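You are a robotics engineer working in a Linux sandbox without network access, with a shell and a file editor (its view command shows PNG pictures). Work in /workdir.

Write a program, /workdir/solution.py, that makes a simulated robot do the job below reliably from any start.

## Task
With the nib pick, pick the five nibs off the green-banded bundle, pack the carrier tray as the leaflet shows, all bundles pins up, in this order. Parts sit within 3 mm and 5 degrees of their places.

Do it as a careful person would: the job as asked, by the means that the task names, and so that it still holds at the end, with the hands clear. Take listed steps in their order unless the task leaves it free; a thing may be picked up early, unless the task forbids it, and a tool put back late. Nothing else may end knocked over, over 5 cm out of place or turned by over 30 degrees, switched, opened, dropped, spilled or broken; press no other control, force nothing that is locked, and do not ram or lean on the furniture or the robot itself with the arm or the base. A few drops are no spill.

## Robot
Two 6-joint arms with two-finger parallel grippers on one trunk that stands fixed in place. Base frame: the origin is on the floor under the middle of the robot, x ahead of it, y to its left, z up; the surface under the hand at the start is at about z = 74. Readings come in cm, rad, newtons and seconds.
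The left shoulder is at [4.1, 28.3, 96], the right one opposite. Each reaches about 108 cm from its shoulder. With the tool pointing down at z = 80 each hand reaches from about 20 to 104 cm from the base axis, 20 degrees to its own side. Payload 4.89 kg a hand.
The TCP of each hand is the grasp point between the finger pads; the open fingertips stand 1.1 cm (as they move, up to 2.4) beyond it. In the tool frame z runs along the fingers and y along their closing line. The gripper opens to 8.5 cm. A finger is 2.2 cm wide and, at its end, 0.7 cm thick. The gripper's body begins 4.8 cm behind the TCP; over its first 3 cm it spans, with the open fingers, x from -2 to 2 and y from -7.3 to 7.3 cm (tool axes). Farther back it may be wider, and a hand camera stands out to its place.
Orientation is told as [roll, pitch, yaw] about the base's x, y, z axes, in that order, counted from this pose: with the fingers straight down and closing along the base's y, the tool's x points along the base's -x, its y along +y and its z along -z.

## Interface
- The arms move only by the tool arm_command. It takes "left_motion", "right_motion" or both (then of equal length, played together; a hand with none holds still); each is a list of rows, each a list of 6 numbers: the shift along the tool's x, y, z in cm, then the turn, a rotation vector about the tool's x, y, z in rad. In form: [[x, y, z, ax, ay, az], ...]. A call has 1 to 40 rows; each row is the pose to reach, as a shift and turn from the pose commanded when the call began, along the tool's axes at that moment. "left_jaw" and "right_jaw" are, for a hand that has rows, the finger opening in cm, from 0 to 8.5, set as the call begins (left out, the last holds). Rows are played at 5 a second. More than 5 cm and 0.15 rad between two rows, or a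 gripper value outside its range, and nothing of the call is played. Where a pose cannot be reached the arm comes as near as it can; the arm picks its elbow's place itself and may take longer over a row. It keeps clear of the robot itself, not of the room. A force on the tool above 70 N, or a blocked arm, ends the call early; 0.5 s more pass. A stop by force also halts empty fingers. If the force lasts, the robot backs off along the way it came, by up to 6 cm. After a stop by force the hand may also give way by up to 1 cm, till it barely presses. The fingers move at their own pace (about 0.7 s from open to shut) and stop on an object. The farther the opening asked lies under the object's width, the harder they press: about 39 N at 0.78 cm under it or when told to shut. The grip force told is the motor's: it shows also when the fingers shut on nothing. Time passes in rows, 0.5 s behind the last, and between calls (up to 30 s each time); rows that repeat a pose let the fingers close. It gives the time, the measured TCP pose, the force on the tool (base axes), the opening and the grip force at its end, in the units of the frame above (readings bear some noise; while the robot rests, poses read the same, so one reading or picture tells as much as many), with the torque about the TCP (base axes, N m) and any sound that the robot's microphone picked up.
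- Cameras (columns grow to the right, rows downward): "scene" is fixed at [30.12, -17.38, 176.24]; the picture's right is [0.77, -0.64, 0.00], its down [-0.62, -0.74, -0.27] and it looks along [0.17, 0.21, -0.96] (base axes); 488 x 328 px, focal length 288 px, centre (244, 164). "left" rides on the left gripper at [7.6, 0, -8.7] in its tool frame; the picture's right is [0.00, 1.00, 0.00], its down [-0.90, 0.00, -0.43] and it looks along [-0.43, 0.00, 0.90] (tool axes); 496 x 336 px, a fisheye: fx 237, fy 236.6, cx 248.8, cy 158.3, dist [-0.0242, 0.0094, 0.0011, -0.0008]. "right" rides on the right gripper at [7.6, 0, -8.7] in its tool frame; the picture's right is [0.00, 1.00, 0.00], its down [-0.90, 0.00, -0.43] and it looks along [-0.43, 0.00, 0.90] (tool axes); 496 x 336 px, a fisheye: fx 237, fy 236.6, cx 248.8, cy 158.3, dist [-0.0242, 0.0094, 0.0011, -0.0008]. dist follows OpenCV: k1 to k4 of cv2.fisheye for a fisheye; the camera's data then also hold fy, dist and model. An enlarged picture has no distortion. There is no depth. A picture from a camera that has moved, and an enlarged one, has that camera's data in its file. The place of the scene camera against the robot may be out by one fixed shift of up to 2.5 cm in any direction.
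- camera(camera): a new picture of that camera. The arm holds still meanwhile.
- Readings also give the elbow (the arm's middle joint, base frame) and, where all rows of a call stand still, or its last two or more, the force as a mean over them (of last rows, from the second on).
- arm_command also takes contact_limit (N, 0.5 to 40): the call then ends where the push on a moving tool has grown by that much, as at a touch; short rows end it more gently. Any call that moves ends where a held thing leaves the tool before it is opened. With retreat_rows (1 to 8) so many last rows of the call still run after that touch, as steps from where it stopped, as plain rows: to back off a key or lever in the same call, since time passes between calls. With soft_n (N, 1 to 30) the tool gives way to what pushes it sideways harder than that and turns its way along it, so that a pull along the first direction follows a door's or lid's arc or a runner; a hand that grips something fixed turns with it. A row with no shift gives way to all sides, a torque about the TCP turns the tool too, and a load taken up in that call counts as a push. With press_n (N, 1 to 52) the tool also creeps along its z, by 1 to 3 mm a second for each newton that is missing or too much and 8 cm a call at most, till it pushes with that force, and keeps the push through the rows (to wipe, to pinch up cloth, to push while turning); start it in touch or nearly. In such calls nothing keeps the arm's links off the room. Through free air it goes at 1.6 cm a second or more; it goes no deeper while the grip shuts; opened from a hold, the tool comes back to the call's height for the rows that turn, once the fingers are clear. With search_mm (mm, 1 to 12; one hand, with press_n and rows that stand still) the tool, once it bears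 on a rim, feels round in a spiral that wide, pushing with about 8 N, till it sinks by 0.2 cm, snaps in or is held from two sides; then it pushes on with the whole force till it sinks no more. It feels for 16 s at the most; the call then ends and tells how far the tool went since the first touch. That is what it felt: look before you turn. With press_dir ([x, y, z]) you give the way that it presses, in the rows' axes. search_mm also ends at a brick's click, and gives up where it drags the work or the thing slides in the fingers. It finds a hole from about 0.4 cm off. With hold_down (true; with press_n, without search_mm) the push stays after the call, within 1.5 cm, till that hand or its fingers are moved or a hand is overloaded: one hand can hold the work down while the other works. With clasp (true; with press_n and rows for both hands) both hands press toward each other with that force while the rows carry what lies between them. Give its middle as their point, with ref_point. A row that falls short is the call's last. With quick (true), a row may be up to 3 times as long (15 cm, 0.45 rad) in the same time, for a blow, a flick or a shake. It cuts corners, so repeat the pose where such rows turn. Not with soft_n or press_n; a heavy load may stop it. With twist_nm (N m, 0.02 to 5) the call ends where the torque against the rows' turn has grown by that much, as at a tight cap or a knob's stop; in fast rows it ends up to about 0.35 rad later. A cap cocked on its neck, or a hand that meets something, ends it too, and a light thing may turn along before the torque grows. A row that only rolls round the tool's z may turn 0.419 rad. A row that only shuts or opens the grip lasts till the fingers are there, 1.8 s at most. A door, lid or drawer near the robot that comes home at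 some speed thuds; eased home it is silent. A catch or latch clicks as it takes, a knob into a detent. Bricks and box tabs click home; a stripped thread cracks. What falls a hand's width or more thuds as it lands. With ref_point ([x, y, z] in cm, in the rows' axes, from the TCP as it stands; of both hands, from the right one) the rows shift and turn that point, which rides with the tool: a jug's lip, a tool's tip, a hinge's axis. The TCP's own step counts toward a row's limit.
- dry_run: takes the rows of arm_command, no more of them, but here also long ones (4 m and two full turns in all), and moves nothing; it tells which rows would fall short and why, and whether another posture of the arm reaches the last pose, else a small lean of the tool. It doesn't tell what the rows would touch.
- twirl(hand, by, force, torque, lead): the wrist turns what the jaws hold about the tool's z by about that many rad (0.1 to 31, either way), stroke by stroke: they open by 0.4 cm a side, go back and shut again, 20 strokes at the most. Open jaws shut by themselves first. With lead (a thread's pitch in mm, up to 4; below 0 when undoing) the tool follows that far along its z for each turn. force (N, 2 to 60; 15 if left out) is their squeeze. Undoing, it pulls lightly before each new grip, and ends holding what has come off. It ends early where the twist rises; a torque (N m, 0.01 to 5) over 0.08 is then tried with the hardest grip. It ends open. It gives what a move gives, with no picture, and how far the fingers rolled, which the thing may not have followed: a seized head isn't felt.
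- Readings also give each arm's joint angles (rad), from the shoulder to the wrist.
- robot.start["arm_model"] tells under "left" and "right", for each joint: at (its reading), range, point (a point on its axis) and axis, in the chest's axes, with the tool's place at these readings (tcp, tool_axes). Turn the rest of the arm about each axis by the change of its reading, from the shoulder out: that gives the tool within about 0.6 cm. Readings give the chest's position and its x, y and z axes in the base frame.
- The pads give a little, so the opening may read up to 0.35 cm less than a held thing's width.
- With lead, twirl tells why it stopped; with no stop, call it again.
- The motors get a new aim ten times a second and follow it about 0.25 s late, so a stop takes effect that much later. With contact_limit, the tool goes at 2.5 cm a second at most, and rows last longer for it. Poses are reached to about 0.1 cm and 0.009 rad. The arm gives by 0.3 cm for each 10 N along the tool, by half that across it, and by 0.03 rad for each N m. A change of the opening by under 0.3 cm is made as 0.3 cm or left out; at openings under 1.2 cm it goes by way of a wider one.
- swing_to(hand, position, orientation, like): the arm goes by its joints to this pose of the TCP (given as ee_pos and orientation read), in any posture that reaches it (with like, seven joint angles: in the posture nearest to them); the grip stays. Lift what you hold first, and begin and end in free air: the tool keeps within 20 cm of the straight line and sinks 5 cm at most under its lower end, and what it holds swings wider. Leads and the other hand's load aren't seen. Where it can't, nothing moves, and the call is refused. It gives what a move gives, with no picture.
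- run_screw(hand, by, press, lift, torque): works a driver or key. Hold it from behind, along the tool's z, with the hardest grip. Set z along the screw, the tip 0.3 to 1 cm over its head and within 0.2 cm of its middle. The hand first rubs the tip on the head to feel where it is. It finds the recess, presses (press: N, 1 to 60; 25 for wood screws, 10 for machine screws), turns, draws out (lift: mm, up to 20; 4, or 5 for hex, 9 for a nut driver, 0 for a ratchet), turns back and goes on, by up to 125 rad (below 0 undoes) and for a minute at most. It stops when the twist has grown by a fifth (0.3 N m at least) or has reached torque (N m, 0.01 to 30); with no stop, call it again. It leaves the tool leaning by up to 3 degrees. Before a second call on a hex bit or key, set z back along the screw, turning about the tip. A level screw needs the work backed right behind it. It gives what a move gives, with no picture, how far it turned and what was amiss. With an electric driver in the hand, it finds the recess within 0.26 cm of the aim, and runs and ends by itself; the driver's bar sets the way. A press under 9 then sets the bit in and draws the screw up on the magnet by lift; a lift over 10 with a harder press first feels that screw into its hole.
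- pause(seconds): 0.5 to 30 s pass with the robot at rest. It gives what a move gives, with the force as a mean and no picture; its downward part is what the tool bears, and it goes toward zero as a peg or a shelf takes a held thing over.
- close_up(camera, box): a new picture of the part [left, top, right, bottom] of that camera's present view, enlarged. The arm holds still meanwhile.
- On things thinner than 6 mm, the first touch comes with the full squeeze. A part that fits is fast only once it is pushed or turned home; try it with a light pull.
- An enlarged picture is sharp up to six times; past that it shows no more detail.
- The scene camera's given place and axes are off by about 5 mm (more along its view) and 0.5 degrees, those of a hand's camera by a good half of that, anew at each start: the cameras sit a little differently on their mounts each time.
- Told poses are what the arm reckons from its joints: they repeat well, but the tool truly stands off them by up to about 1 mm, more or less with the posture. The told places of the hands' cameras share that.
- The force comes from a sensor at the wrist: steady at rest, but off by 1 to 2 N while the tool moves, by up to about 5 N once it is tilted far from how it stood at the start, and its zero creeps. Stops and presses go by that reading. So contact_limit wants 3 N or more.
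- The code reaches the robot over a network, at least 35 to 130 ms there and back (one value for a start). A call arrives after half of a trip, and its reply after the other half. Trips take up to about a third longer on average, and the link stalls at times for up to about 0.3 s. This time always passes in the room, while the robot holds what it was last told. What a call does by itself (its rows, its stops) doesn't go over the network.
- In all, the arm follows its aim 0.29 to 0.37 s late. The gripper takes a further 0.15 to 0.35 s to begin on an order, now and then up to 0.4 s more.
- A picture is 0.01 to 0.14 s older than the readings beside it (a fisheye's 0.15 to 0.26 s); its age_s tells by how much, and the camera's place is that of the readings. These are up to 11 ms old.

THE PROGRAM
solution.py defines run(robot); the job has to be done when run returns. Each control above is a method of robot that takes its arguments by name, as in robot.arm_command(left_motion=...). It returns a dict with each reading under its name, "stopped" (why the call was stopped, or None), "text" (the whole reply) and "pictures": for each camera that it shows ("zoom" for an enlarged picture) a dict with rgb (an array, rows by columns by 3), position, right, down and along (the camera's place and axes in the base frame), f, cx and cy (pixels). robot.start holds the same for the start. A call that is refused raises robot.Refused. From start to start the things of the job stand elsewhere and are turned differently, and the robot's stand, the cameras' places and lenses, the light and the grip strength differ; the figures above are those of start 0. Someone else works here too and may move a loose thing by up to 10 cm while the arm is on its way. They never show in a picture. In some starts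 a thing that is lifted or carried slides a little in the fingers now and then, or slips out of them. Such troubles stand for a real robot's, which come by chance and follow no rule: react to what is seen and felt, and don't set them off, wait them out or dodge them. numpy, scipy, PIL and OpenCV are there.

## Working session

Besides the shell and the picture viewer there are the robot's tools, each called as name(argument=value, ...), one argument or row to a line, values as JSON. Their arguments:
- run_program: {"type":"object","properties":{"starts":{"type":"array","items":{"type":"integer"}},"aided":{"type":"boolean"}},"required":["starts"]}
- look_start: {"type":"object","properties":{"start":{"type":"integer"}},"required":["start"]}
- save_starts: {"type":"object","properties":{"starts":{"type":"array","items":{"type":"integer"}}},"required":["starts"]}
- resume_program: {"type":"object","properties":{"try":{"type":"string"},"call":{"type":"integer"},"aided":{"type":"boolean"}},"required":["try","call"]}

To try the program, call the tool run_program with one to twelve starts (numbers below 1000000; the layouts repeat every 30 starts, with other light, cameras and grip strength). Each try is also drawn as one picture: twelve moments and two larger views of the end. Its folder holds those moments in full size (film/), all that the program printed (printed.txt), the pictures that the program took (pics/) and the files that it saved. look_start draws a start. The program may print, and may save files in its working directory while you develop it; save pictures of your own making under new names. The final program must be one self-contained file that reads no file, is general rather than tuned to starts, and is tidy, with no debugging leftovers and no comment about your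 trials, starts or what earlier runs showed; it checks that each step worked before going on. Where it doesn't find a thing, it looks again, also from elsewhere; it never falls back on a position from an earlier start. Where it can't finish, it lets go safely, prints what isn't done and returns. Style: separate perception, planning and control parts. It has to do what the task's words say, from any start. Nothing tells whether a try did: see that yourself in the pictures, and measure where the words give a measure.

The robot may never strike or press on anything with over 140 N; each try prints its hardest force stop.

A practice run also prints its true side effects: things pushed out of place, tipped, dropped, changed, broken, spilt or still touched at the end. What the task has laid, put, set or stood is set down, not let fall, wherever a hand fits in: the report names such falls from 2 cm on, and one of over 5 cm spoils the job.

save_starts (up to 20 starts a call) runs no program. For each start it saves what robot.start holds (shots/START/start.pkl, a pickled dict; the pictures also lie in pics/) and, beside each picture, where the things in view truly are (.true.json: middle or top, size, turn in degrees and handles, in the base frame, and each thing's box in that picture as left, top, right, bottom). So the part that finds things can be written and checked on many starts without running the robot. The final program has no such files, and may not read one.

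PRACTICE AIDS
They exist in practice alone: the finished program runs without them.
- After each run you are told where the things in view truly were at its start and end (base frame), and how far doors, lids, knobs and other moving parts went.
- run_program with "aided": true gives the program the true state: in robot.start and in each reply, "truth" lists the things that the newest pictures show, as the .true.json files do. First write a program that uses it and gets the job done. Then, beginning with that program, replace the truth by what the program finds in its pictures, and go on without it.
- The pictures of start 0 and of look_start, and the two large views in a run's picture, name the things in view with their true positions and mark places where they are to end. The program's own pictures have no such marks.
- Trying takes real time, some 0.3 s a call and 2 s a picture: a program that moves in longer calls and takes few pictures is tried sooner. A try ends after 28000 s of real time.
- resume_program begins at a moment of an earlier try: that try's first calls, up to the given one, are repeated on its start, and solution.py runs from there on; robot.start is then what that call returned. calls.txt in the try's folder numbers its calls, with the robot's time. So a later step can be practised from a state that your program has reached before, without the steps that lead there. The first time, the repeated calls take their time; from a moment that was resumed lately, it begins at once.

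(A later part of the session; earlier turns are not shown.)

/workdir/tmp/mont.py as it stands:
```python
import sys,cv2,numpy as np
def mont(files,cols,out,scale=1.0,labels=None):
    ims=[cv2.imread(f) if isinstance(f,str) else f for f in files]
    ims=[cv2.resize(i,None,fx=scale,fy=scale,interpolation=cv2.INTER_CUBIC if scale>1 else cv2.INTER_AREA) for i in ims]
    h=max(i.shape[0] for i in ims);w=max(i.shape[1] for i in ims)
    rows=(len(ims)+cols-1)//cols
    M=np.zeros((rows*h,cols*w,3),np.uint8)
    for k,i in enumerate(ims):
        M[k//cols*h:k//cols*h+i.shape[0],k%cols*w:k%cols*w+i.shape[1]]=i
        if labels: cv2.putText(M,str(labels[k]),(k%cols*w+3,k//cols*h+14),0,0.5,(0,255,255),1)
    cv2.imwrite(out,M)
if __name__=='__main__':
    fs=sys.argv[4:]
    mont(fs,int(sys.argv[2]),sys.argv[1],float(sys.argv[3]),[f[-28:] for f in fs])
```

View /workdir/runs/041_start257/film.png

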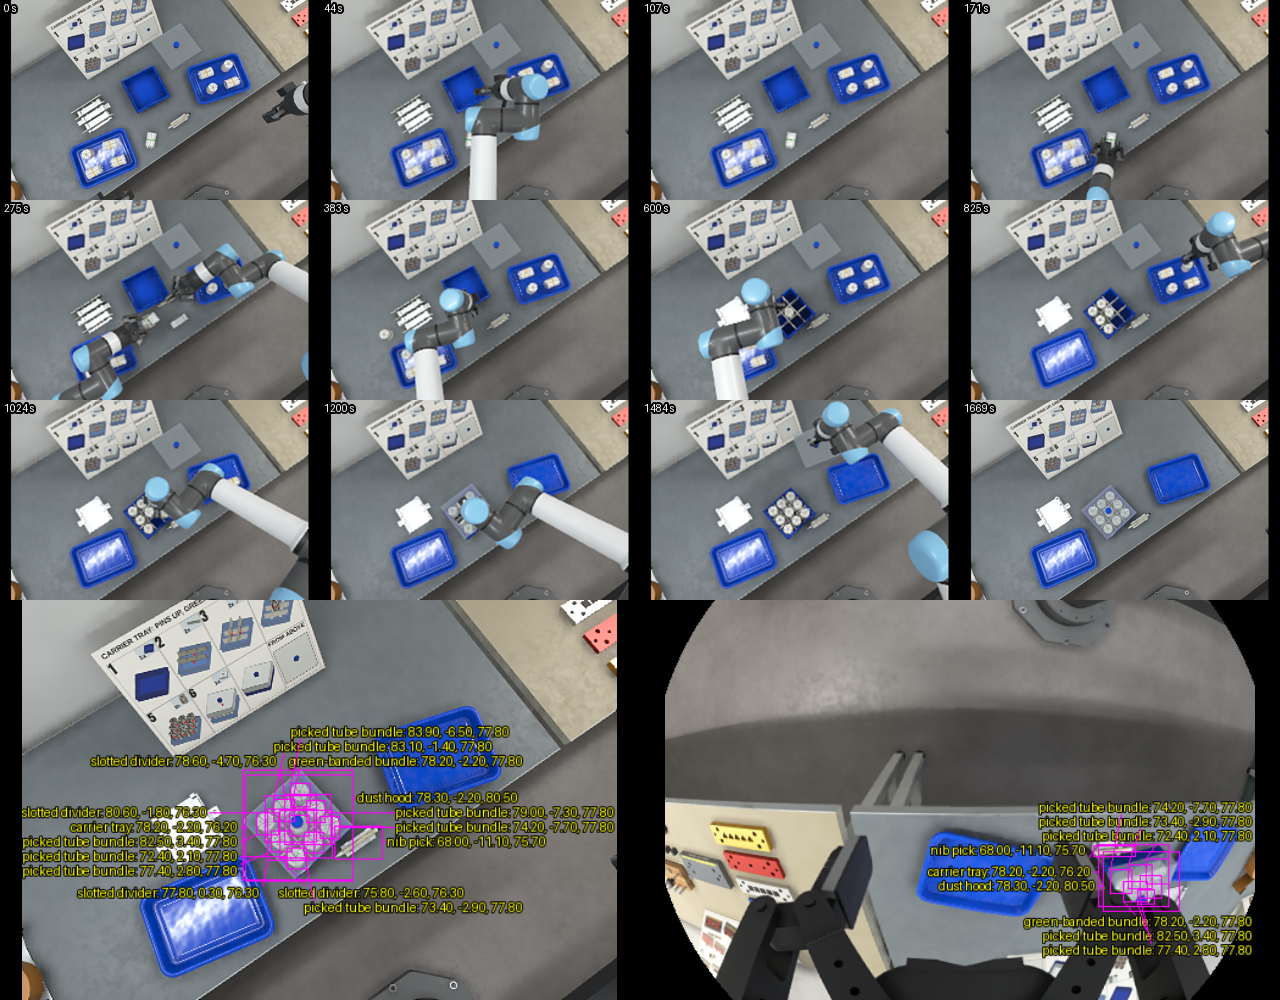

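```bash
cd /workdir && cat runs/041_start257/printed.txt | tail -20; ls runs/041_start257; cat src/p_job.py
```

```text
Could not yet pack the eight other bundles: the bundle slipped out of the right hand.
Could not yet fit the hood: the hood does not go into its place.
Could not yet fit the hood: the hood does not go into its place.
Could not yet fit the hood: the hood does not go into its place.
Could not yet fit the hood: the bundle slipped out of the right hand.
Could not yet fit the hood: the hood does not go into its place.
Could not yet fit the hood: the hood does not go into its place.
Could not yet fit the hood: the bundle slipped out of the right hand.
The job is done.
calls.txt
film
film.png
pics
printed.txt
solution.py


# --------------------------------------------------- control: taking and putting

class Handler:
    """Takes things, carries them, and puts them down or into the tray."""

    def __init__(self, hands, bench, scout):
        self.hands, self.bench, self.scout = hands, bench, scout
        self.arms = {name: hand.arm for name, hand in hands.items()}

    def grasps_for(self, thing):
        if thing.kind in BUNDLES:
            level = functools.partial(top_grasps, self.bench.one("tray")) if upright(thing.pose) else leaning_grasps
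            return askew_bundle_grasps if thing.askew else level
        if thing.kind == "divider":
            level = edge_grasps if is_flat(thing) else functools.partial(divider_grasps, self.bench)
            return askew_divider_grasps if thing.askew else level
        return knob_grasps if thing.kind == "hood" else stowing_grasps

    def can_take(self, hand, thing, grasps=None):
        return bool(workable_grasps(hand.arm, self.bench, thing, grasps or self.grasps_for(thing)))

    def taker(self, thing, grasps=None):
        """The hand to take a thing with, or None where neither can."""
        first = self.scout.hand_for(thing.middle)
        return next((hand for hand in (first, first.partner) if self.can_take(hand, thing, grasps)), None)

    def approach(self, hand, thing, grasps):
        """Brings the open fingers before a thing and looks closely at it; gives the grasp."""
        for _ in range(3):
            options = workable_grasps(hand.arm, self.bench, thing, grasps)
            if not options:
                thing.margin = MARGIN
                raise thing.missing(f"the {hand.name} hand has no way to grasp the {thing.kind}")
            planned, opening = options[0]
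            log("take", thing.kind, thing.middle, planned.p, planned.R[:, 2], opening)
            hand.travel(hand.arm.within(backed(planned, STAND_OFF)), jaw=opening)
            if not thing.askew:
                self.scout.check(hand, thing)
            tool = nearest_grasp(grasps(thing.pose), planned)
            if tool and pose_distance(tool, planned) < 0.8:
                hand.move(hand.arm.within(backed(tool, STAND_OFF - 0.5)), rest=0)
                return tool
        raise thing.missing(f"the {thing.kind} does not stay put")

    def take(self, thing, hand=None, grasps=None):
        """Grips a thing and lifts it; gives the hand that holds it. A thing that is hemmed in is only drawn free."""
        hand = hand or self.taker(thing, grasps)
        if hand is None and thing.kind != "hood" and (thing.askew or lying(thing.pose) or thing.kind == "pick"):
            self.rake(thing)
            raise Trouble(f"the {thing.kind} had to be drawn free")
        hand = hand or self.scout.hand_for(thing.middle)
        tool, flat = self.approach(hand, thing, grasps or self.grasps_for(thing)), is_flat(thing)
        if (hand.lower(tool, 4) if flat else hand.creep(tool, 7)) > 0.6:
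            thing.margin = np.clip(self.bench.clearance(tool, hand.gap, [thing]), thing.margin, 0.4) + 0.2
            hand.move(hand.arm.within(backed(tool, STAND_OFF)), step=2.0, touching=True)
            raise thing.missing(f"the fingers met something on their way to the {thing.kind}")
        if flat:
            hand.move(hand.pose.shifted(UP * 0.14), touching=True)
        home = thing.pose
        hand.grip(thing)
        if apart(home.p, self.bench.one("tray").pose.p) > 9 and not thing.askew:
            thing.home = home
        thing.margin = MARGIN
        if flat:
            hand.shift(way_out(self.bench, thing) + UP * 0.1, step=0.2, rest=0, touching=True)
        hand.move(hand.aim.shifted(UP * (0.4 if thing.kind == "tray" else 2.5)), step=0.8, rest=0, touching=True)
        return hand

    def fetch(self, thing, place):
        """Takes a thing with a hand that also reaches a place, passing it on by way of the table if need be."""
        hand = self.taker(thing)
        if hand and hand.arm.slack(place) < min(0, hand.partner.arm.slack(place)) - 1:
            hand = hand.partner
            if not self.can_take(hand, thing):
                self.bring_near(thing)
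        return self.take(thing, hand)

    def bring_near(self, thing):
        """Moves a thing to a free place that both hands reach."""
        hand = self.take(thing, grasps=shifting_grasps if thing.kind in BUNDLES and lying(thing.pose) else None)
        self.put_down(hand, near=[self.bench.front + 12, self.bench.middle_line(), TABLE])

    def set_down(self, hand, pose):
        """Sets the load down at a pose on the bench."""
        thing, tool = hand.load, pose @ hand.held.inverse()
        hand.travel(hand.arm.within(tool.shifted(UP * 3)))
        height = hand.lower(tool, 15 if hand.width == DIVIDER_THICK else 4)
        log("set down", thing.kind, pose.p, round(height, 2))
        thing.balked = height > 2.0 and not thing.balked
        if thing.balked:
            hand.shift(UP * 3, touching=True)
            self.bench.avoided.append(thing.middle)
            raise Trouble(f"something is in the way of setting the {thing.kind} down")
        if hand.width == DIVIDER_HEIGHT:
            hand.move(hand.pose.shifted(UP * 0.1), touching=True)
        hand.let_go()
        thing.pose = Pose([*thing.pose.p[:2], pose.p[2]], pose.R)
        thing.lost, thing.askew = thing.askew or height > 0.8, False

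    def put_down(self, hand, near=None):
        """Frees a hand: the pick goes on its rest, anything else where there is room."""
        thing = hand.load
        if thing.kind == "tray":
            hand.lower(hand.aim.shifted(UP * (TABLE - thing.pose.p[2])), 4)
            hand.let_go()
            return self.bench.update(thing, Pose([*thing.pose.p[:2], TABLE], about_z(thing.pose.yaw)))
        if thing.kind == "pick":
            pose = self.bench.one("rest").pose.shifted(UP * PICK_REST)
        else:
            tray, goal = self.bench.one("tray").pose, next(self.tray_goals([thing] + self.strays()), None)
            keep_off = [tray.blend(goal, share).p for share in (0.5, 1.0)] if goal else []
            pose = free_place(hand.arm, self.bench, thing, hand.held, np.array(near or thing.middle), keep_off) or thing.home
        if pose is None:
            raise Trouble(f"there is no room to put the {thing.kind} down")
        self.set_down(hand, pose)

    def straighten(self, thing):
        """Puts a thing that lies askew down level, to be found again."""
        hand = self.take(thing)
        self.put_down(self.pass_divider(hand) if self.can_pass(hand) else hand)

    def rake(self, thing):
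        """Draws a thing onto free table with a light push of the shut fingers, to be found again."""
        hand = self.scout.hand_for(thing.middle)
        stroke = raking_stroke(hand.arm, self.bench, thing)
        if stroke is None:
            thing.margin = MARGIN
            raise thing.missing(f"there is no way to draw the {thing.kind} free")
        tool, shift = stroke
        log("rake", tool.p, tool.R[:, 2], shift)
        hand.travel(hand.arm.within(tool.shifted(UP * 3)), jaw=0.0)
        hand.lower(tool, 4)
        hand.shift(shift, step=0.3, press_n=4, press_dir=(-tool.R[2]).tolist(), touching=True)
        hand.move(hand.arm.within(hand.pose.shifted(UP * 4)), step=1.0, touching=True)
        thing.pose, thing.lost = thing.pose.shifted(shift * 0.7), True

    def stand_up(self, thing):
        """Stands a lying bundle on its caps, or a flat divider on an edge."""
        if thing.kind in BUNDLES and not self.taker(thing):
            self.bring_near(thing)
        hand = self.take(thing)
        if thing.kind == "divider":
            if not self.can_pass(hand):
                self.put_down(hand)
                self.take(thing, hand)
            hand = self.pass_divider(hand)
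        self.put_down(hand)

    def can_pass(self, hand):
        """Whether a hand holds a divider by its edges, and not just by its very end."""
        along = hand.held.local(UP * fingertip(DIVIDER_HEIGHT))[0]
        return hand.load.kind == "divider" and hand.width == DIVIDER_HEIGHT and abs(along) < 7.45

    def pass_divider(self, giver):
        """Hands a divider that is held by its edges to the other hand, which takes it by its faces, the way up that is wanting."""
        thing, taker = giver.load, giver.partner
        slots_up = sum(upright(other.pose) for other in self.bench.all("divider") if other is not thing) < 2
        giving, taking = hand_over(self.arms, self.bench, giver.name, giver.held, slots_up)
        giver.travel(giving)
        taker.travel(backed(taking, 9), jaw=5.0)
        try:
            if taker.creep(taking, 7) > 0.6:
                raise Trouble("the fingers met something on their way to the divider")
            taker.grip(thing)
        except Trouble:
            taker.move(backed(taking, 9), step=2.0, touching=True)
            raise
        giver.let_go()
        giver.park()
        return taker

    def hover(self, hand, seat):
        """Brings the load over its seat, by what the hand's camera shows of both; gives the seat as it will be taken."""
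        thing, tray = hand.load, self.bench.one("tray")
        option = easiest_seat(hand.arm, self.bench, thing.kind, seat, hand.held)
        if option is None:
            raise Trouble(f"the {hand.name} hand cannot reach the place of the {thing.kind}")
        over = lambda: hand.arm.within(tray.pose @ option.shifted(UP * FITS[thing.kind].hover) @ hand.held.inverse())
        hand.travel(over())
        for _ in range(3):
            self.scout.check_load(hand)
            if thing.kind != "hood":
                self.scout.check(hand, tray)
            change = apart(hand.aim.p, over().p)
            hand.move(over(), step=1.0)
            if change < 0.5:
                break
        return option

    def seat(self, hand, seat):
        """Lowers the load into its seat in the tray, lets go, and looks how it sits."""
        thing, tray, fit = hand.load, self.bench.one("tray"), FITS[hand.load.kind]
        option = self.hover(hand, seat)
        tool = tray.pose @ option @ hand.held.inverse()
        height = hand.insert(tool, fit)
        log("lowered", thing.kind, round(height, 2))
        if height > fit.sunk:
            hand.move(hand.arm.within(tool.shifted(UP * max(fit.hover, height + 2))), step=1.0, touching=True)
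            raise Trouble(f"the {thing.kind} does not go into its place")
        hand.let_go(NARROW if thing.kind in BUNDLES else WIDE)
        thing.seat, thing.pose = option, tray.pose @ option
        if thing.kind == "hood":
            return self.press_home(hand, thing, tool.R)
        if thing.kind == "divider" and abs(height) > 0.25:
            self.press_home(hand, thing, tool.R)
        hand.move(hand.arm.within(hand.aim.shifted(UP * 3)), jaw=8.5)
        self.scout.check(hand, tray)
        self.scout.check(hand, thing)
        log("misfit", thing.kind, round(self.misfit(thing), 2))

    def press_home(self, hand, thing, axes):
        """Presses on a divider or the hood with shut fingers, and feels whether it is down."""
        top = thing.pose.p + UP * (KNOB_TOP if thing.kind == "hood" else DIVIDER_HEIGHT / 2)
        tool = Pose(top - axes @ [1.1 * np.sign(-axes[2, 0]) * (abs(axes[2, 0]) > 0.05), 0, fingertip(0.0)], axes)
        hand.move(hand.arm.within(tool.shifted(UP * 3)), jaw=0.0, rest=5)
        height = hand.lower(tool, 15)
        log("pressed", round(height, 2))
        hand.shift(UP * 5, step=2.0, touching=True)
        if abs(height + 0.1) > 0.45:
            raise thing.missing(f"the {thing.kind} does not sit at the height of its place")

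    def misfit(self, thing):
        return apart(thing.pose.p, self.bench.one("tray").pose(thing.seat.p))

    def tray_goals(self, without):
        """Where the tray may be slid to, if its places are not all in reach."""
        if tray_slack(self.arms, self.bench, self.bench.one("tray").pose) < -0.2:
            yield from tray_moves(self.arms, self.bench, without)

    def strays(self):
        return [thing for thing in self.bench.loose(*BUNDLES) if self.bench.floor(thing.middle) == TABLE]

    def bring_tray(self):
        """Slides the tray into reach if it is not, with any bundles that bar its way moved first."""
        bench, tray = self.bench, self.bench.one("tray")
        if not any(self.tray_goals([])) and any(self.tray_goals(self.strays())):
            for thing in self.strays():
                self.put_down(self.take(thing))
        for goal, hand in itertools.product(itertools.islice(self.tray_goals([]), 8), self.hands.values()):
            grasps = functools.partial(sliding_grasps, hand.arm, bench, goal)
            if workable_grasps(hand.arm, bench, tray, grasps):
                log("tray goal", goal.p, np.degrees(wrap(goal.yaw - tray.pose.yaw)))
                self.take(tray, hand, grasps)
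                hand.move(goal.shifted(UP * 0.4) @ hand.held.inverse(), step=1.0, contact_limit=12, touching=True)
                self.put_down(hand)
                return self.scout.confirm(self.scout.look(tray.pose.p, hand=hand), tray)


# ---------------------------------------------------------- control: the nibs

class NibPicker:
    """Works at the cap end of the green bundle, which the other hand holds still."""

    TRIES, PUSH, STROKE = 3, 3.5, 0.35

    def __init__(self, hand, scout):
        self.hand, self.scout = hand, scout

    def clear(self, cap):
        """Scrapes at the nibs till the pictures show none."""
        tries = np.zeros(len(NIBS), int)
        while True:
            cap, present = self.inspect(cap)
            if not len(present):
                return
            index = present[tries[present].argmin()]
            if tries[index] == self.TRIES:
                raise Trouble("a nib does not come off")
            self.scout.check_load(self.hand)
            self.scrape(cap(NIBS[index]), cap.R[:, 2], tries[index])
            tries[index] += 1

    def inspect(self, cap):
        """The cap's pose, and the numbers of the nibs that are still on it."""
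        views = []
        for side in (-1, 1):
            self.hand.move(needle_at(cap.p + CAP_NORMAL * 2 + [3 * side, 0, -1.5], self.hand.held), step=2.0)
            views.append(self.hand.zoom(cap.p, 6.5))
        cap = find_cap(views, cap, 1.0)
        if cap is None:
            raise Trouble("the cap of the green bundle does not show")
        reliefs = np.array([np.mean([nib_relief(view, nib) for view in views]) for nib in cap(NIBS)])
        log("cap", cap.p, "reliefs", reliefs)
        return cap, np.flatnonzero(reliefs > 2.5)

    def scrape(self, nib, normal, misses):
        """Sets the needle firmly on the floor of the recess beside a nib, then draws it to and fro, more widely after each miss."""
        hand, across = self.hand, unit(np.cross(UP, normal)) * (-1) ** misses
        frame = Pose(nib, np.column_stack([across, np.cross(normal, across), normal]))
        start, drift = np.array([-self.STROKE, 0.0]), np.zeros(2)
        at = lambda spot, out: needle_at(frame([*(spot - drift), out]), hand.held)
        hand.follow([at(start, 1.2), at(start, 0.4)], step=1.0, rest=4)
        resting = hand.partner.force
        for out in np.arange(0.15, -0.7, -0.08):
            hand.play([at(start, out)] * 3, touching=True)
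            push = (resting - hand.partner.force) @ normal
            if push > self.PUSH:
                break
            if push < 1.0:
                drift += 0.6 * (frame.local(hand.pose(hand.held([NEEDLE, 0, 0])))[:2] - start)
        log("floor at", round(out, 2), round(push, 1), drift, frame.local(hand.pose(hand.held([NEEDLE, 0, 0]))))
        lines = np.arange(misses + 1, -misses - 2, -2) * 0.07
        strokes = np.array([[self.STROKE, 0]] + [[self.STROKE * (-1) ** (k + end), line] for k, line in enumerate(lines) for end in (0, 1)])
        hand.follow([at(spot, out) for spot in strokes], step=0.15, touching=True)
        hand.move(at(strokes[-1], 1.2), step=0.5, rest=0, touching=True)


# ----------------------------------------------------------- control: the job

class Job:
    """The steps of the task, each checked, and tried again where it failed."""

    ATTEMPTS = 10
    TOLERANCE = 0.24

    def __init__(self, robot):
        self.bench = Bench()
        self.hands = {name: Hand(robot, name, self.bench) for name in HANDS}
        for name, hand in self.hands.items():
            hand.partner = self.hands[OTHER[name]]
        self.scout = Scout(self.hands, self.bench)
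        self.handler = Handler(self.hands, self.bench, self.scout)
        self.troubles = (Trouble, robot.Refused, ValueError)
        self.nibs_off = False

    def steps(self):
        return [("look over the bench", self.scout.survey), ("pick the nibs off the green bundle", self.pick_nibs),
                ("fit the dividers", self.pack_dividers), ("put the green bundle in the middle", self.pack_green),
                ("pack the eight other bundles", self.pack_bundles), ("fit the hood", self.fit_hood),
                ("leave the pick on its rest", self.stow_pick)]

    def run(self):
        steps = self.steps()
        while steps and self.persist(*steps[0]):
            steps.pop(0)
        self.withdraw()
        print("Not done: " + "; ".join(name for name, _ in steps) if steps else "The job is done.")

    def persist(self, name, step):
        """Tries a step till it works; each new try begins with empty hands and everything found again."""
        log("STEP", name)
        failures, most = 0, len(self.bench.packed())
        while failures < self.ATTEMPTS:
            try:
                self.restore_order()
                step()
                return True
            except self.troubles as trouble:
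                print(f"Could not yet {name}: {trouble}.")
                log_trace()
                failures = 1 if len(self.bench.packed()) > most else failures + 1
                most = max(most, len(self.bench.packed()))
        return False

    def restore_order(self):
        """Frees the hands, finds what is lost, and puts down level what lies askew."""
        for hand in reversed(self.hands.values()):
            if hand.load:
                with contextlib.suppress(Trouble):
                    self.scout.find_lost()
            if hand.load:
                self.handler.put_down(hand)
        for _ in range(5):
            self.scout.find_lost()
            askew = [thing for thing in self.bench.things if thing.askew]
            if not askew:
                return
            self.handler.straighten(max(askew, key=lambda thing: thing.middle[2]))
        raise Trouble("something keeps lying askew")

    def withdraw(self):
        """Frees both hands, in the last resort by lowering the load where it is, and takes them away."""
        def lower_here(hand):
            hand.lower(hand.aim.shifted(UP * (TABLE - hand.aim.p[2])), 5)
            hand.let_go()

        for hand in sorted(reversed(self.hands.values()), key=lambda hand: not hand.load):
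            for action in (self.handler.put_down, self.handler.put_down, lower_here, Hand.park):
                with contextlib.suppress(*self.troubles):
                    if hand.load or action is Hand.park:
                        action(hand)

    def pick_nibs(self):
        left, right, handler = self.hands["left"], self.hands["right"], self.handler
        green, pick = self.bench.one("green bundle"), self.bench.one("pick")
        self.stow_pick()
        if self.nibs_off:
            return
        if not handler.can_take(left, green, leaning_grasps):
            handler.bring_near(green)
        handler.take(green, left, leaning_grasps)
        showing = showing_pose(self.bench, left.held) @ left.held.inverse()
        left.travel(showing.shifted([0, 14, 0]))
        handler.take(pick, right, working_grasp)
        cap = showing @ left.held @ Pose(R=HALF_TURN)
        right.travel(needle_at(cap([0, 0, 6]), right.held))
        try:
            left.move(showing, step=2.0)
            NibPicker(right, self.scout).clear(cap)
            self.nibs_off = True
        finally:
            right.shift(CAP_NORMAL * 4, touching=True)
            left.shift([0, 14, 0], touching=True)
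        self.scout.check_load(right)
        handler.put_down(right)
        self.scout.check(right, pick)
        handler.put_down(left)
        if not self.on_rest(pick):
            raise Trouble("the pick does not lie on its rest")

    def on_rest(self, pick):
        return pick.is_like(Thing("pick", self.bench.one("rest").pose.shifted(UP * PICK_REST)), 1.0, 0.15)

    def stow_pick(self):
        """Looks whether the pick lies on its rest, and puts it there if not."""
        pick = self.bench.one("pick")
        for _ in range(2):
            self.scout.confirm(self.scout.look(pick.pose.p, 22, hand=self.hands["right"]), pick)
            if self.on_rest(pick):
                return
            self.handler.put_down(self.handler.take(pick))
        raise Trouble("the pick does not lie on its rest")

    def free_places(self, kind, places):
        taken = [thing.seat.p for thing in self.bench.all(kind) if thing.seat]
        return [place for place in places if all(apart(place.p, other) > 1 for other in taken)]

    def pack_dividers(self):
        bench, handler, tray = self.bench, self.handler, self.bench.one("tray")
        for thing in filter(is_flat, bench.loose("divider")):
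            handler.stand_up(thing)
        while seats := self.free_places("divider", DIVIDER_SEATS):
            handler.bring_tray()
            place = tray.pose(seats[0].p)
            fitting = [thing for thing in bench.loose("divider") if upright(thing.pose) == upright(seats[0])]
            if not fitting:
                handler.rake(min(bench.loose("divider"), key=lambda thing: thing.pose.p[2]))
                raise Trouble("a divider stood the wrong way up")
            thing = min(fitting, key=lambda thing: (apart(thing.middle, place) > 2, thing.middle[0]))
            handler.seat(handler.fetch(thing, place), seats[0])

    def pack_bundle(self, thing, cell):
        handler = self.handler
        if not upright(thing.pose):
            handler.stand_up(thing)
        handler.seat(handler.fetch(thing, self.bench.one("tray").pose(cell.p)), cell)
        self.centre(thing)

    def centre(self, thing):
        """Sets a packed bundle into its cell anew while it stands off the middle."""
        for _ in range(2):
            if self.handler.misfit(thing) > self.TOLERANCE:
                cell = Pose(thing.seat.p)
                self.handler.seat(self.handler.fetch(thing, thing.middle), cell)

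    def pack_green(self):
        for green in self.bench.loose("green bundle"):
            self.handler.bring_tray()
            self.pack_bundle(green, Pose(MIDDLE_CELL))

    def pack_bundles(self):
        bench, handler, tray = self.bench, self.handler, self.bench.one("tray")
        self.pack_green()
        while loose := bench.loose("bundle"):
            handler.bring_tray()
            loose.sort(key=lambda thing: (thing.middle[1] < bench.middle_line(), not upright(thing.pose)))
            ways = [(thing, None) for thing in loose] + [(thing, shifting_grasps) for thing in loose if lying(thing.pose)]
            thing = next((thing for thing, grasps in ways if handler.taker(thing, grasps)), loose[0])
            hand = self.scout.hand_for(thing.middle)
            advantage = lambda cell: hand.arm.slack(tray.pose(cell.p)) - hand.partner.arm.slack(tray.pose(cell.p))
            self.pack_bundle(thing, max(self.free_places("bundle", map(Pose, CELLS)), key=advantage))

    def inspect_tray(self, hand):
        """Makes sure that all nine bundles stand in their cells."""
        tray, packed = self.bench.one("tray"), self.bench.all(*BUNDLES)
        self.scout.confirm(self.scout.look(tray.pose.p + UP * 3, 24, hand=hand), tray)
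        view = hand.zoom(tray.pose.p + UP * CORE, 20)
        for thing in packed:
            self.scout.confirm(view, thing)
        for thing in packed:
            self.centre(thing)

    def fit_hood(self):
        handler, tray = self.handler, self.bench.one("tray")
        for hood in self.bench.loose("hood"):
            self.pack_bundles()
            self.inspect_tray(handler.taker(hood) or self.scout.hand_for(tray.pose.p))
            handler.seat(handler.fetch(hood, tray.pose.p), HOOD_SEAT)


def run(robot):
    Job(robot).run()
```

```bash
cd /workdir && sed -n 500,620p runs/041_start257/calls.txt | cut -c1-170; ls runs/041_start257/pics | wc -l; ls runs/041_start257/pics | tail -130 | tr '\n' ' '
```

```text
500 1002.7 s arm_command
501 1002.8 s close_up
502 1003.9 s arm_command
503 1007.3 s arm_command
504 1009.7 s arm_command
505 1011.3 s arm_command
506 1015.8 s arm_command
507 1015.9 s close_up
508 1016.1 s close_up
509 1017.6 s arm_command
510 1024.4 s arm_command
511 1026.6 s arm_command
512 1028.0 s arm_command
513 1029.6 s arm_command
514 1031.0 s arm_command
515 1031.1 s close_up
516 1031.3 s close_up
517 1037.1 s arm_command
518 1039.9 s arm_command
519 1042.3 s arm_command
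520 1042.5 s close_up
521 1043.5 s arm_command
522 1047.1 s arm_command
523 1049.5 s arm_command
524 1051.1 s arm_command
525 1057.2 s arm_command
526 1059.0 s arm_command
527 1062.4 s arm_command
528 1065.6 s arm_command
529 1067.8 s arm_command
530 1069.2 s arm_command
531 1070.8 s arm_command
532 1075.1 s arm_command
533 1075.2 s close_up
534 1076.3 s arm_command
535 1079.7 s arm_command
536 1081.9 s arm_command
537 1083.5 s arm_command
538 1089.1 s arm_command
539 1089.2 s close_up
540 1089.5 s close_up
541 1091.0 s arm_command
542 1097.8 s arm_command
543 1100.0 s arm_command
544 1101.4 s arm_command
545 1103.0 s arm_command
546 1104.4 s arm_command
547 1104.5 s close_up
548 1104.8 s close_up
549 1107.6 s arm_command
550 1110.0 s arm_command
551 1110.1 s close_up
552 1111.1 s arm_command
553 1114.7 s arm_command
554 1117.1 s arm_command
555 1118.7 s arm_command
556 1123.6 s arm_command
557 1127.0 s arm_command
558 1130.0 s arm_command
559 1132.2 s arm_command
560 1133.6 s arm_command
561 1135.2 s arm_command
562 1139.5 s arm_command
563 1139.6 s close_up
564 1140.7 s arm_command
565 1144.1 s arm_command
566 1146.3 s arm_command
567 1147.9 s arm_command
568 1152.8 s arm_command
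569 1152.9 s close_up
570 1153.1 s close_up
571 1154.6 s arm_command
572 1161.3 s arm_command
573 1163.5 s arm_command
574 1164.9 s arm_command
575 1166.5 s arm_command
576 1168.0 s arm_command
577 1168.1 s close_up
578 1168.3 s close_up
579 1171.4 s arm_command
580 1171.5 s close_up
581 1171.7 s close_up
582 1175.4 s arm_command
583 1175.5 s close_up
584 1176.6 s arm_command
585 1180.0 s arm_command
586 1182.4 s arm_command
587 1184.0 s arm_command
588 1189.2 s arm_command
589 1189.3 s close_up
590 1190.8 s arm_command
591 1194.0 s arm_command
592 1195.8 s arm_command
593 1198.3 s arm_command
594 1200.1 s arm_command
595 1202.8 s arm_command
596 1204.6 s arm_command
597 1207.2 s arm_command
598 1209.0 s arm_command
599 1211.3 s arm_command
600 1213.3 s arm_command
601 1215.9 s arm_command
602 1217.9 s arm_command
603 1220.5 s arm_command
604 1222.3 s arm_command
605 1224.7 s arm_command
606 1226.7 s arm_command
607 1229.2 s arm_command
608 1231.4 s arm_command
609 1236.1 s arm_command
610 1239.5 s arm_command
611 1242.4 s arm_command
612 1244.6 s arm_command
613 1246.0 s arm_command
614 1247.6 s arm_command
615 1250.5 s arm_command
616 1250.6 s close_up
617 1250.8 s close_up
618 1254.5 s arm_command
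619 1254.6 s close_up
620 1255.7 s arm_command
416
559_zoom.json 559_zoom.png 567_zoom.json 567_zoom.png 568_zoom.json 568_zoom.png 572_zoom.json 572_zoom.png 585_zoom.json 585_zoom.png 592_zoom.json 592_zoom.png 593_zoom.json 593_zoom.png 600_zoom.json 600_zoom.png 601_zoom.json 601_zoom.png 604_zoom.json 604_zoom.png 617_zoom.json 617_zoom.png 623_zoom.json 623_zoom.png 624_zoom.json 624_zoom.png 631_zoom.json 631_zoom.png 632_zoom.json 632_zoom.png 634_zoom.json 634_zoom.png 635_zoom.json 635_zoom.png 637_zoom.json 637_zoom.png 643_zoom.json 643_zoom.png 671_zoom.json 671_zoom.png 672_zoom.json 672_zoom.png 674_zoom.json 674_zoom.png 681_zoom.json 681_zoom.png 708_zoom.json 708_zoom.png 709_zoom.json 709_zoom.png 711_zoom.json 711_zoom.png 718_zoom.json 718_zoom.png 719_zoom.json 719_zoom.png 726_zoom.json 726_zoom.png 727_zoom.json 727_zoom.png 729_zoom.json 729_zoom.png 735_zoom.json 735_zoom.png 746_zoom.json 746_zoom.png 747_zoom.json 747_zoom.png 750_zoom.json 750_zoom.png 757_zoom.json 757_zoom.png 759_zoom.json 759_zoom.png 761_zoom.json 761_zoom.png 763_zoom.json 763_zoom.png 765_zoom.json 765_zoom.png 766_zoom.json 766_zoom.png 768_zoom.json 768_zoom.png 774_zoom.json 774_zoom.png 785_zoom.json 785_zoom.png 786_zoom.json 786_zoom.png 789_zoom.json 789_zoom.png 795_zoom.json 795_zoom.png 822_zoom.json 822_zoom.png 823_zoom.json 823_zoom.png 826_zoom.json 826_zoom.png 833_zoom.json 833_zoom.png 835_zoom.json 835_zoom.png 837_zoom.json 837_zoom.png 839_zoom.json 839_zoom.png 841_zoom.json 841_zoom.png 842_zoom.json 842_zoom.png 844_zoom.json 844_zoom.png 850_zoom.json 850_zoom.png 851_zoom.json 851_zoom.png 858_zoom.json 858_zoom.png 859_zoom.json 859_zoom.png 861_zoom.json 861_zoom.png 863_zoom.json 863_zoom.png 869_zoom.json 869_zoom.png 880_zoom.json 880_zoom.png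 
```

```bash
cd /workdir && cat src/m_ctl.py src/b_parts.py
```

```text
# ----------------------------------------------------------- control: a hand

class Hand:
    """One arm with its gripper and camera; takes poses in the base frame."""

    ROW_CM, ROW_RAD, ROWS = 4.5, 0.14, 40

    def __init__(self, robot, name, bench):
        self.robot, self.name, self.bench, self.partner = robot, name, bench, None
        start = robot.start
        self.arm = ArmModel(start["arm_model"][name], np.array(start["chest position"], float))
        self.correction = np.zeros(6)
        self.load, self.held, self.width = None, None, 0.0  # the thing in the fingers, its pose in the tool frame, its width
        self.note(start)
        self.aim, self.jaw = self.pose, None
        self.lens = start["pictures"].get(name) or robot.camera(camera=name)["pictures"][name]
        self.mounts = [self.pose.inverse() @ camera_pose(self.lens)]

    def note(self, reply):
        get = lambda key: np.array(reply[f"{self.name}_{key}"], float)
        self.pose = Pose(get("ee_pos"), Rotation.from_euler("xyz", get("orientation")).as_matrix() @ TOOL_DOWN)
        self.joints = get("joint angles")[ArmModel.USED]
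        self.force, self.gap = get("force"), float(get("finger_gap"))
        if self.load:
            self.load.pose = self.pose @ self.held

    def play(self, poses, jaw=None, touching=False, **options):
        """Goes through the poses, one per row; tells why it was stopped, or None."""
        poses = list(poses)
        while poses:
            rows = [self.aim.twist_to(pose) for pose in poses[:self.ROWS]]
            rows = list(itertools.takewhile(lambda row: np.linalg.norm(row[3:]) < 2.0, rows))
            orders = {f"{self.name}_motion": [row.tolist() for row in rows]}
            if jaw is not None and jaw != self.jaw:
                self.jaw = orders[f"{self.name}_jaw"] = float(jaw)
            reply = self.robot.arm_command(**orders, **options)
            self.note(reply)
            self.partner.note(reply)
            self.aim, poses = poses[len(rows) - 1], poses[len(rows):]
            miss = self.aim.twist_to(self.pose)
            off, askew = (0, 0) if touching else np.linalg.norm(miss.reshape(2, 3), axis=1)
            stopped = reply["stopped"] or ("fell short" if off > 0.8 or askew > 0.05 else None)
            log_reply(self, reply, stopped, miss)
            if stopped or "press_n" in options:
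                self.aim = self.pose
            elif not poses:
                # Rows count from the robot's own aim, which shows only in where the arm settles.
                self.aim = Pose((self.pose if off > 0.09 else self.aim).p, (self.pose if askew > 0.007 else self.aim).R)
            self.feel_load()
            self.partner.feel_load()
            if stopped:
                return stopped
        return None

    def feel_load(self):
        if self.load and self.gap < min(0.6 * self.width, self.width - 0.22):
            thing, self.load = self.load, None
            raise thing.missing(f"the {thing.kind} slipped out of the {self.name} hand")

    def line(self, goal, step=ROW_CM, start=None):
        start = start or self.aim
        twist = start.twist_to(goal)
        count = max(1, int(np.ceil(max(np.linalg.norm(twist[:3]) / step, np.linalg.norm(twist[3:]) / self.ROW_RAD))))
        return [start.blend(goal, (i + 1) / count) for i in range(count)]

    def follow(self, way, step=ROW_CM, rest=2, **options):
        poses = [self.aim]
        for goal in way:
            if np.abs(poses[-1].twist_to(goal)).max() > 1e-6:
                poses += self.line(goal, step, poses[-1])
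        return self.play(poses[1:] + poses[-1:] * max(rest, len(poses) < 2), **options)

    def move(self, goal, **options):
        return self.follow([goal], **options)

    def shift(self, by, **options):
        return self.move(self.arm.within(self.aim.shifted(by)), **options)

    def set_jaw(self, opening):
        return self.play([self.aim] * 5, jaw=opening, touching=True)

    def fly(self, goal, jaw=None):
        """Goes briskly above the things, and slowly, feeling for a touch, where it sinks among them."""
        way = way_over(self.arm, self.bench, self.aim, self.joints, goal, self.cloud())
        sinks = way[-1].p[2] > goal.p[2] + 0.5
        stopped = self.follow(way + [goal] * (not sinks), step=3.0 if self.load else self.ROW_CM, rest=1 if sinks else 2, jaw=jaw)
        if sinks and not stopped:
            stopped = self.move(goal, step=0.5, contact_limit=12)
        if stopped:
            self.arm.balks.append(goal)
            raise Trouble(f"the {self.name} hand was stopped on its way: {stopped}")

    def park(self):
        spot = Pose([42, 43 * SIDE[self.name], 108], tool_axes(0))
        if apart(self.pose.p, spot.p) > 1:
            self.fly(spot)

    def travel(self, goal, jaw=None):
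        """Goes over everything to a pose, with the other hand out of the way unless that holds something."""
        if not self.partner.load:
            self.partner.park()
        self.fly(goal, None if self.load else jaw)

    def creep(self, goal, limit):
        """Moves slowly toward a pose unless a push of `limit` N stops it; tells how far from the pose it is."""
        self.move(goal, step=0.5, contact_limit=limit, touching=True)
        return np.linalg.norm(self.pose.p - goal.p)

    def lower(self, goal, limit, mouth=0.0):
        """Lowers the tool till it bears on something, slowest near `goal` and the height `mouth`; tells how far above `goal` it is."""
        heights = [self.aim.p[2] - goal.p[2]]
        while heights[-1] > -0.8:
            heights.append(heights[-1] - (0.12 if -0.8 < heights[-1] - mouth < 0.8 or heights[-1] < 0.8 else 0.5))
        level, shares = self.aim.shifted(-UP * heights[0]), np.interp(heights, [mouth + 0.5, max(heights[0], mouth + 0.6)], [0, 1])
        way = [goal.blend(level, share).shifted(UP * height) for height, share in zip(heights, shares)]
        self.play(way[1:], contact_limit=limit, touching=True)
        return self.pose.p[2] - goal.p[2]

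    def insert(self, goal, fit):
        """Lowers the load into a narrow seat; where it lands on the mouth, tries a little to each side."""
        height = self.lower(goal, fit.push, fit.mouth)
        for eighths in (0, 4, 2, 6, 1, 5, 3, 7):
            log("inserted", round(height, 2))
            if not fit.sunk < height < fit.mouth + 0.8:
                break
            aside = goal.shifted(heading(goal.yaw + eighths * np.pi / 4) * fit.play * (1.3 if eighths % 2 else 1))
            self.follow([self.aim.shifted(UP * 0.7), aside.shifted(UP * (height + 0.7))], step=0.4, touching=True)
            height = self.lower(aside, fit.push, height)
        return height

    def grip(self, thing):
        self.width = grip_width(thing, self.pose)
        self.set_jaw(0.0)
        log("gap", self.gap)
        if abs(self.gap - self.width) > min(0.45, 0.75 * self.width):
            self.let_go()
            raise thing.missing(f"the fingers did not close on the {thing.kind}")
        self.load, self.held = thing, centred(thing.kind, self.pose.inverse() @ thing.pose)
        thing.seat = thing.home = None

    def let_go(self, play=WIDE):
        """Opens the fingers and draws them back."""
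        self.load = None
        self.set_jaw(self.width + play)
        self.move(backed(self.aim, 2.5), step=1.0, rest=0, touching=True)
        self.move(self.arm.within(backed(self.aim, STAND_OFF - 2.5)), step=2.0, touching=True)

    def cloud(self):
        """Points all over the gripper and its load, in the tool frame."""
        own = gripper_cloud(round(self.gap, 1))
        return np.vstack([own, self.held(self.load.cloud())]) if self.load else own

    def mount(self):
        """The told place of the camera on the tool."""
        return Pose(np.mean([m.p for m in self.mounts], axis=0),
                    Rotation.from_matrix([m.R for m in self.mounts]).mean().as_matrix())

    def zoom(self, point, width):
        """An enlarged picture, about `width` cm wide, round a point."""
        lens = self.lens
        sight = (self.pose @ self.mount()).nudged(self.correction).local(point)
        aside = np.hypot(*sight[:2]) + 1e-9
        centre = np.array([lens["cx"], lens["cy"]]) + lens["f"] * sight[:2] / aside * np.arctan2(aside, sight[2])
        size = np.array(lens["rgb"].shape[1::-1])
        half = np.clip(lens["f"] * np.arctan(width / 2 / np.linalg.norm(sight)), 25, size.min() / 2)
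        centre = np.clip(centre, half, size - half)
        reply = self.robot.close_up(camera=self.name, box=np.r_[centre - half, centre + half].tolist())
        view = View(reply["pictures"]["zoom"], self.correction)
        self.mounts.append(self.pose.inverse() @ view.told)
        view.tool = view.told @ self.mount().inverse()
        slack = 0.1 if self.correction.any() else 0.6
        view.blocked = view.silhouette(map(view.tool, gripper_solids(self.gap)), view.focal * slack / 11)
        log_view(self, view)
        return view

    def panorama(self):
        return self.zoom(self.pose(CAMERA_AT + CAMERA_AXIS * 50), 200)


# ------------------------------------------------------------------- shapes

def box(half_x, half_y, low, high, x=0.0, y=0.0):
    return np.array([[x + sx * half_x, y + sy * half_y, z]
                     for z in (low, high) for sx in (-1, 1) for sy in (-1, 1)])


def ring(radius, z, count=24):
    angles = np.arange(count) * 2 * np.pi / count
    return np.column_stack([radius * np.cos(angles), radius * np.sin(angles), np.full(count, z)])


def cylinder(radius, low, high):
    return np.vstack([ring(radius, low), ring(radius, high)])


def rounded(half_x, half_y, radius, z):
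    return np.vstack([ring(radius, z, 16) + [sx * (half_x - radius), sy * (half_y - radius), 0]
                      for sx in (-1, 1) for sy in (-1, 1)])


def fingertip(gap):
    """How far the fingertips stand beyond the TCP at an opening."""
    return -3.29 + np.sqrt(32.5 - (gap / 2 - 0.6) ** 2)


def gripper_solids(gap):
    """Fingers, links and palm as convex solids in the tool frame."""
    half, tip, knuckle = gap / 2, fingertip(gap), 6.3 + gap / 7.5
    finger = [(half, tip), (half + 0.7, tip), (half + 1.25, tip - 0.7), (half + 1.25, tip - 4.1), (half, tip - 4.1)]
    links = [(half - 0.05, tip - 3.9), (half + 3.1, tip - 4.3), (knuckle, -6.5), (knuckle, -9.3), (0.2, -8.0)]
    palm = [(0, -4.8), (2.0, -4.9), (4.1, -8.0), (0, -9.5)]
    return [np.array([[x, side * y, z] for y, z in profile for x in (-depth, depth)])
            for profile, depth in ((finger, 1.1), (links, 1.9), (palm, 2.0)) for side in (-1, 1)]


TRAY_PARTS = [box(7.95, 7.95, 0, 2.85), box(8.4, 8.4, 2.85, 3.23), box(7.86, 7.86, 3.23, 4.35)]
TRAY_FLOOR, TRAY_RIM, TRAY_LEDGE, CELL = 0.4, 4.35, 3.23, 5.0
BIN_HALF, BIN_RIM, BIN_FLOOR = np.array([9.55, 13.08]), 2.2, 0.3
BIN_PARTS = [np.vstack([rounded(*BIN_HALF, 3.0, 1.69), rounded(*BIN_HALF - 0.2, 2.8, BIN_RIM)])]

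BAND, CORE, RIM, PINS = 2.95, 5.68, 6.0, 6.77
BUNDLES = ("bundle", "green bundle")
FIFTH = 2 * np.pi / 5
WEDGE = np.array([[0.24, 0], [1.65, -1.02], [1.81, -0.5], [1.86, 0], [1.81, 0.5], [1.65, 1.02]])
WEDGES = [np.column_stack([WEDGE, np.full(len(WEDGE), CORE)]) @ about_z(k * FIFTH).T for k in range(5)]

DIVIDER_HALF, DIVIDER_HEIGHT, DIVIDER_THICK, SLOT = 7.6, 3.8, 0.3, 2.5
DIVIDER_CORNERS = [(7.4, 0.0), (7.6, -0.4), (7.6, -3.4), (7.4, -3.8)]  # of one end, from the middle of the upper edge
PLATE = box(DIVIDER_HALF, DIVIDER_THICK / 2, -DIVIDER_HEIGHT / 2, DIVIDER_HEIGHT / 2)
RACK_FLOOR, RACK_PITCH = 0.4, 3.4

PICK_RADIUS, PICK_REST, NEEDLE = 0.55, 1.7, 6.45
PICK_TAPE = cylinder(0.574, -4.74, 4.15)[:, [2, 0, 1]]
HOOD_HALF, HOOD_ROOF, KNOB_TOP = 8.35, 4.4, 6.5
KNOB = cylinder(1.27, 4.47, 6.3)
PICK_CONE = np.vstack([ring(0.475, 4.15), ring(0.406, 4.94), ring(0.208, 5.62)])[:, [2, 0, 1]]
RIM_OFFSET = 0.095
NIBS = np.array([heading(k * FIFTH) * 1.13 - UP * 0.14 for k in range(5)])
```

```bash
cd /workdir && ls runs/041_start257/pics/*.png | sed 's/.*\///' | awk -F_ '$1>470 && $1<600' | tr '\n' ' '; cd runs/041_start257/pics && python3 /workdir/tmp/mont.py /workdir/tmp/o.png 4 0.62 $(ls *.png | awk -F_ '$1>520 && $1<645')
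```

```text
471_zoom.png 472_zoom.png 474_zoom.png 482_zoom.png 484_zoom.png 486_zoom.png 488_zoom.png 490_zoom.png 492_zoom.png 494_zoom.png 496_zoom.png 498_zoom.png 500_zoom.png 502_zoom.png 504_zoom.png 506_zoom.png 509_zoom.png 511_zoom.png 513_zoom.png 515_zoom.png 517_zoom.png 519_zoom.png 521_zoom.png 524_zoom.png 526_zoom.png 529_zoom.png 531_zoom.png 535_zoom.png 537_zoom.png 539_zoom.png 541_zoom.png 544_zoom.png 546_zoom.png 548_zoom.png 550_zoom.png 552_zoom.png 558_zoom.png 559_zoom.png 567_zoom.png 568_zoom.png 572_zoom.png 585_zoom.png 592_zoom.png 593_zoom.png 
```

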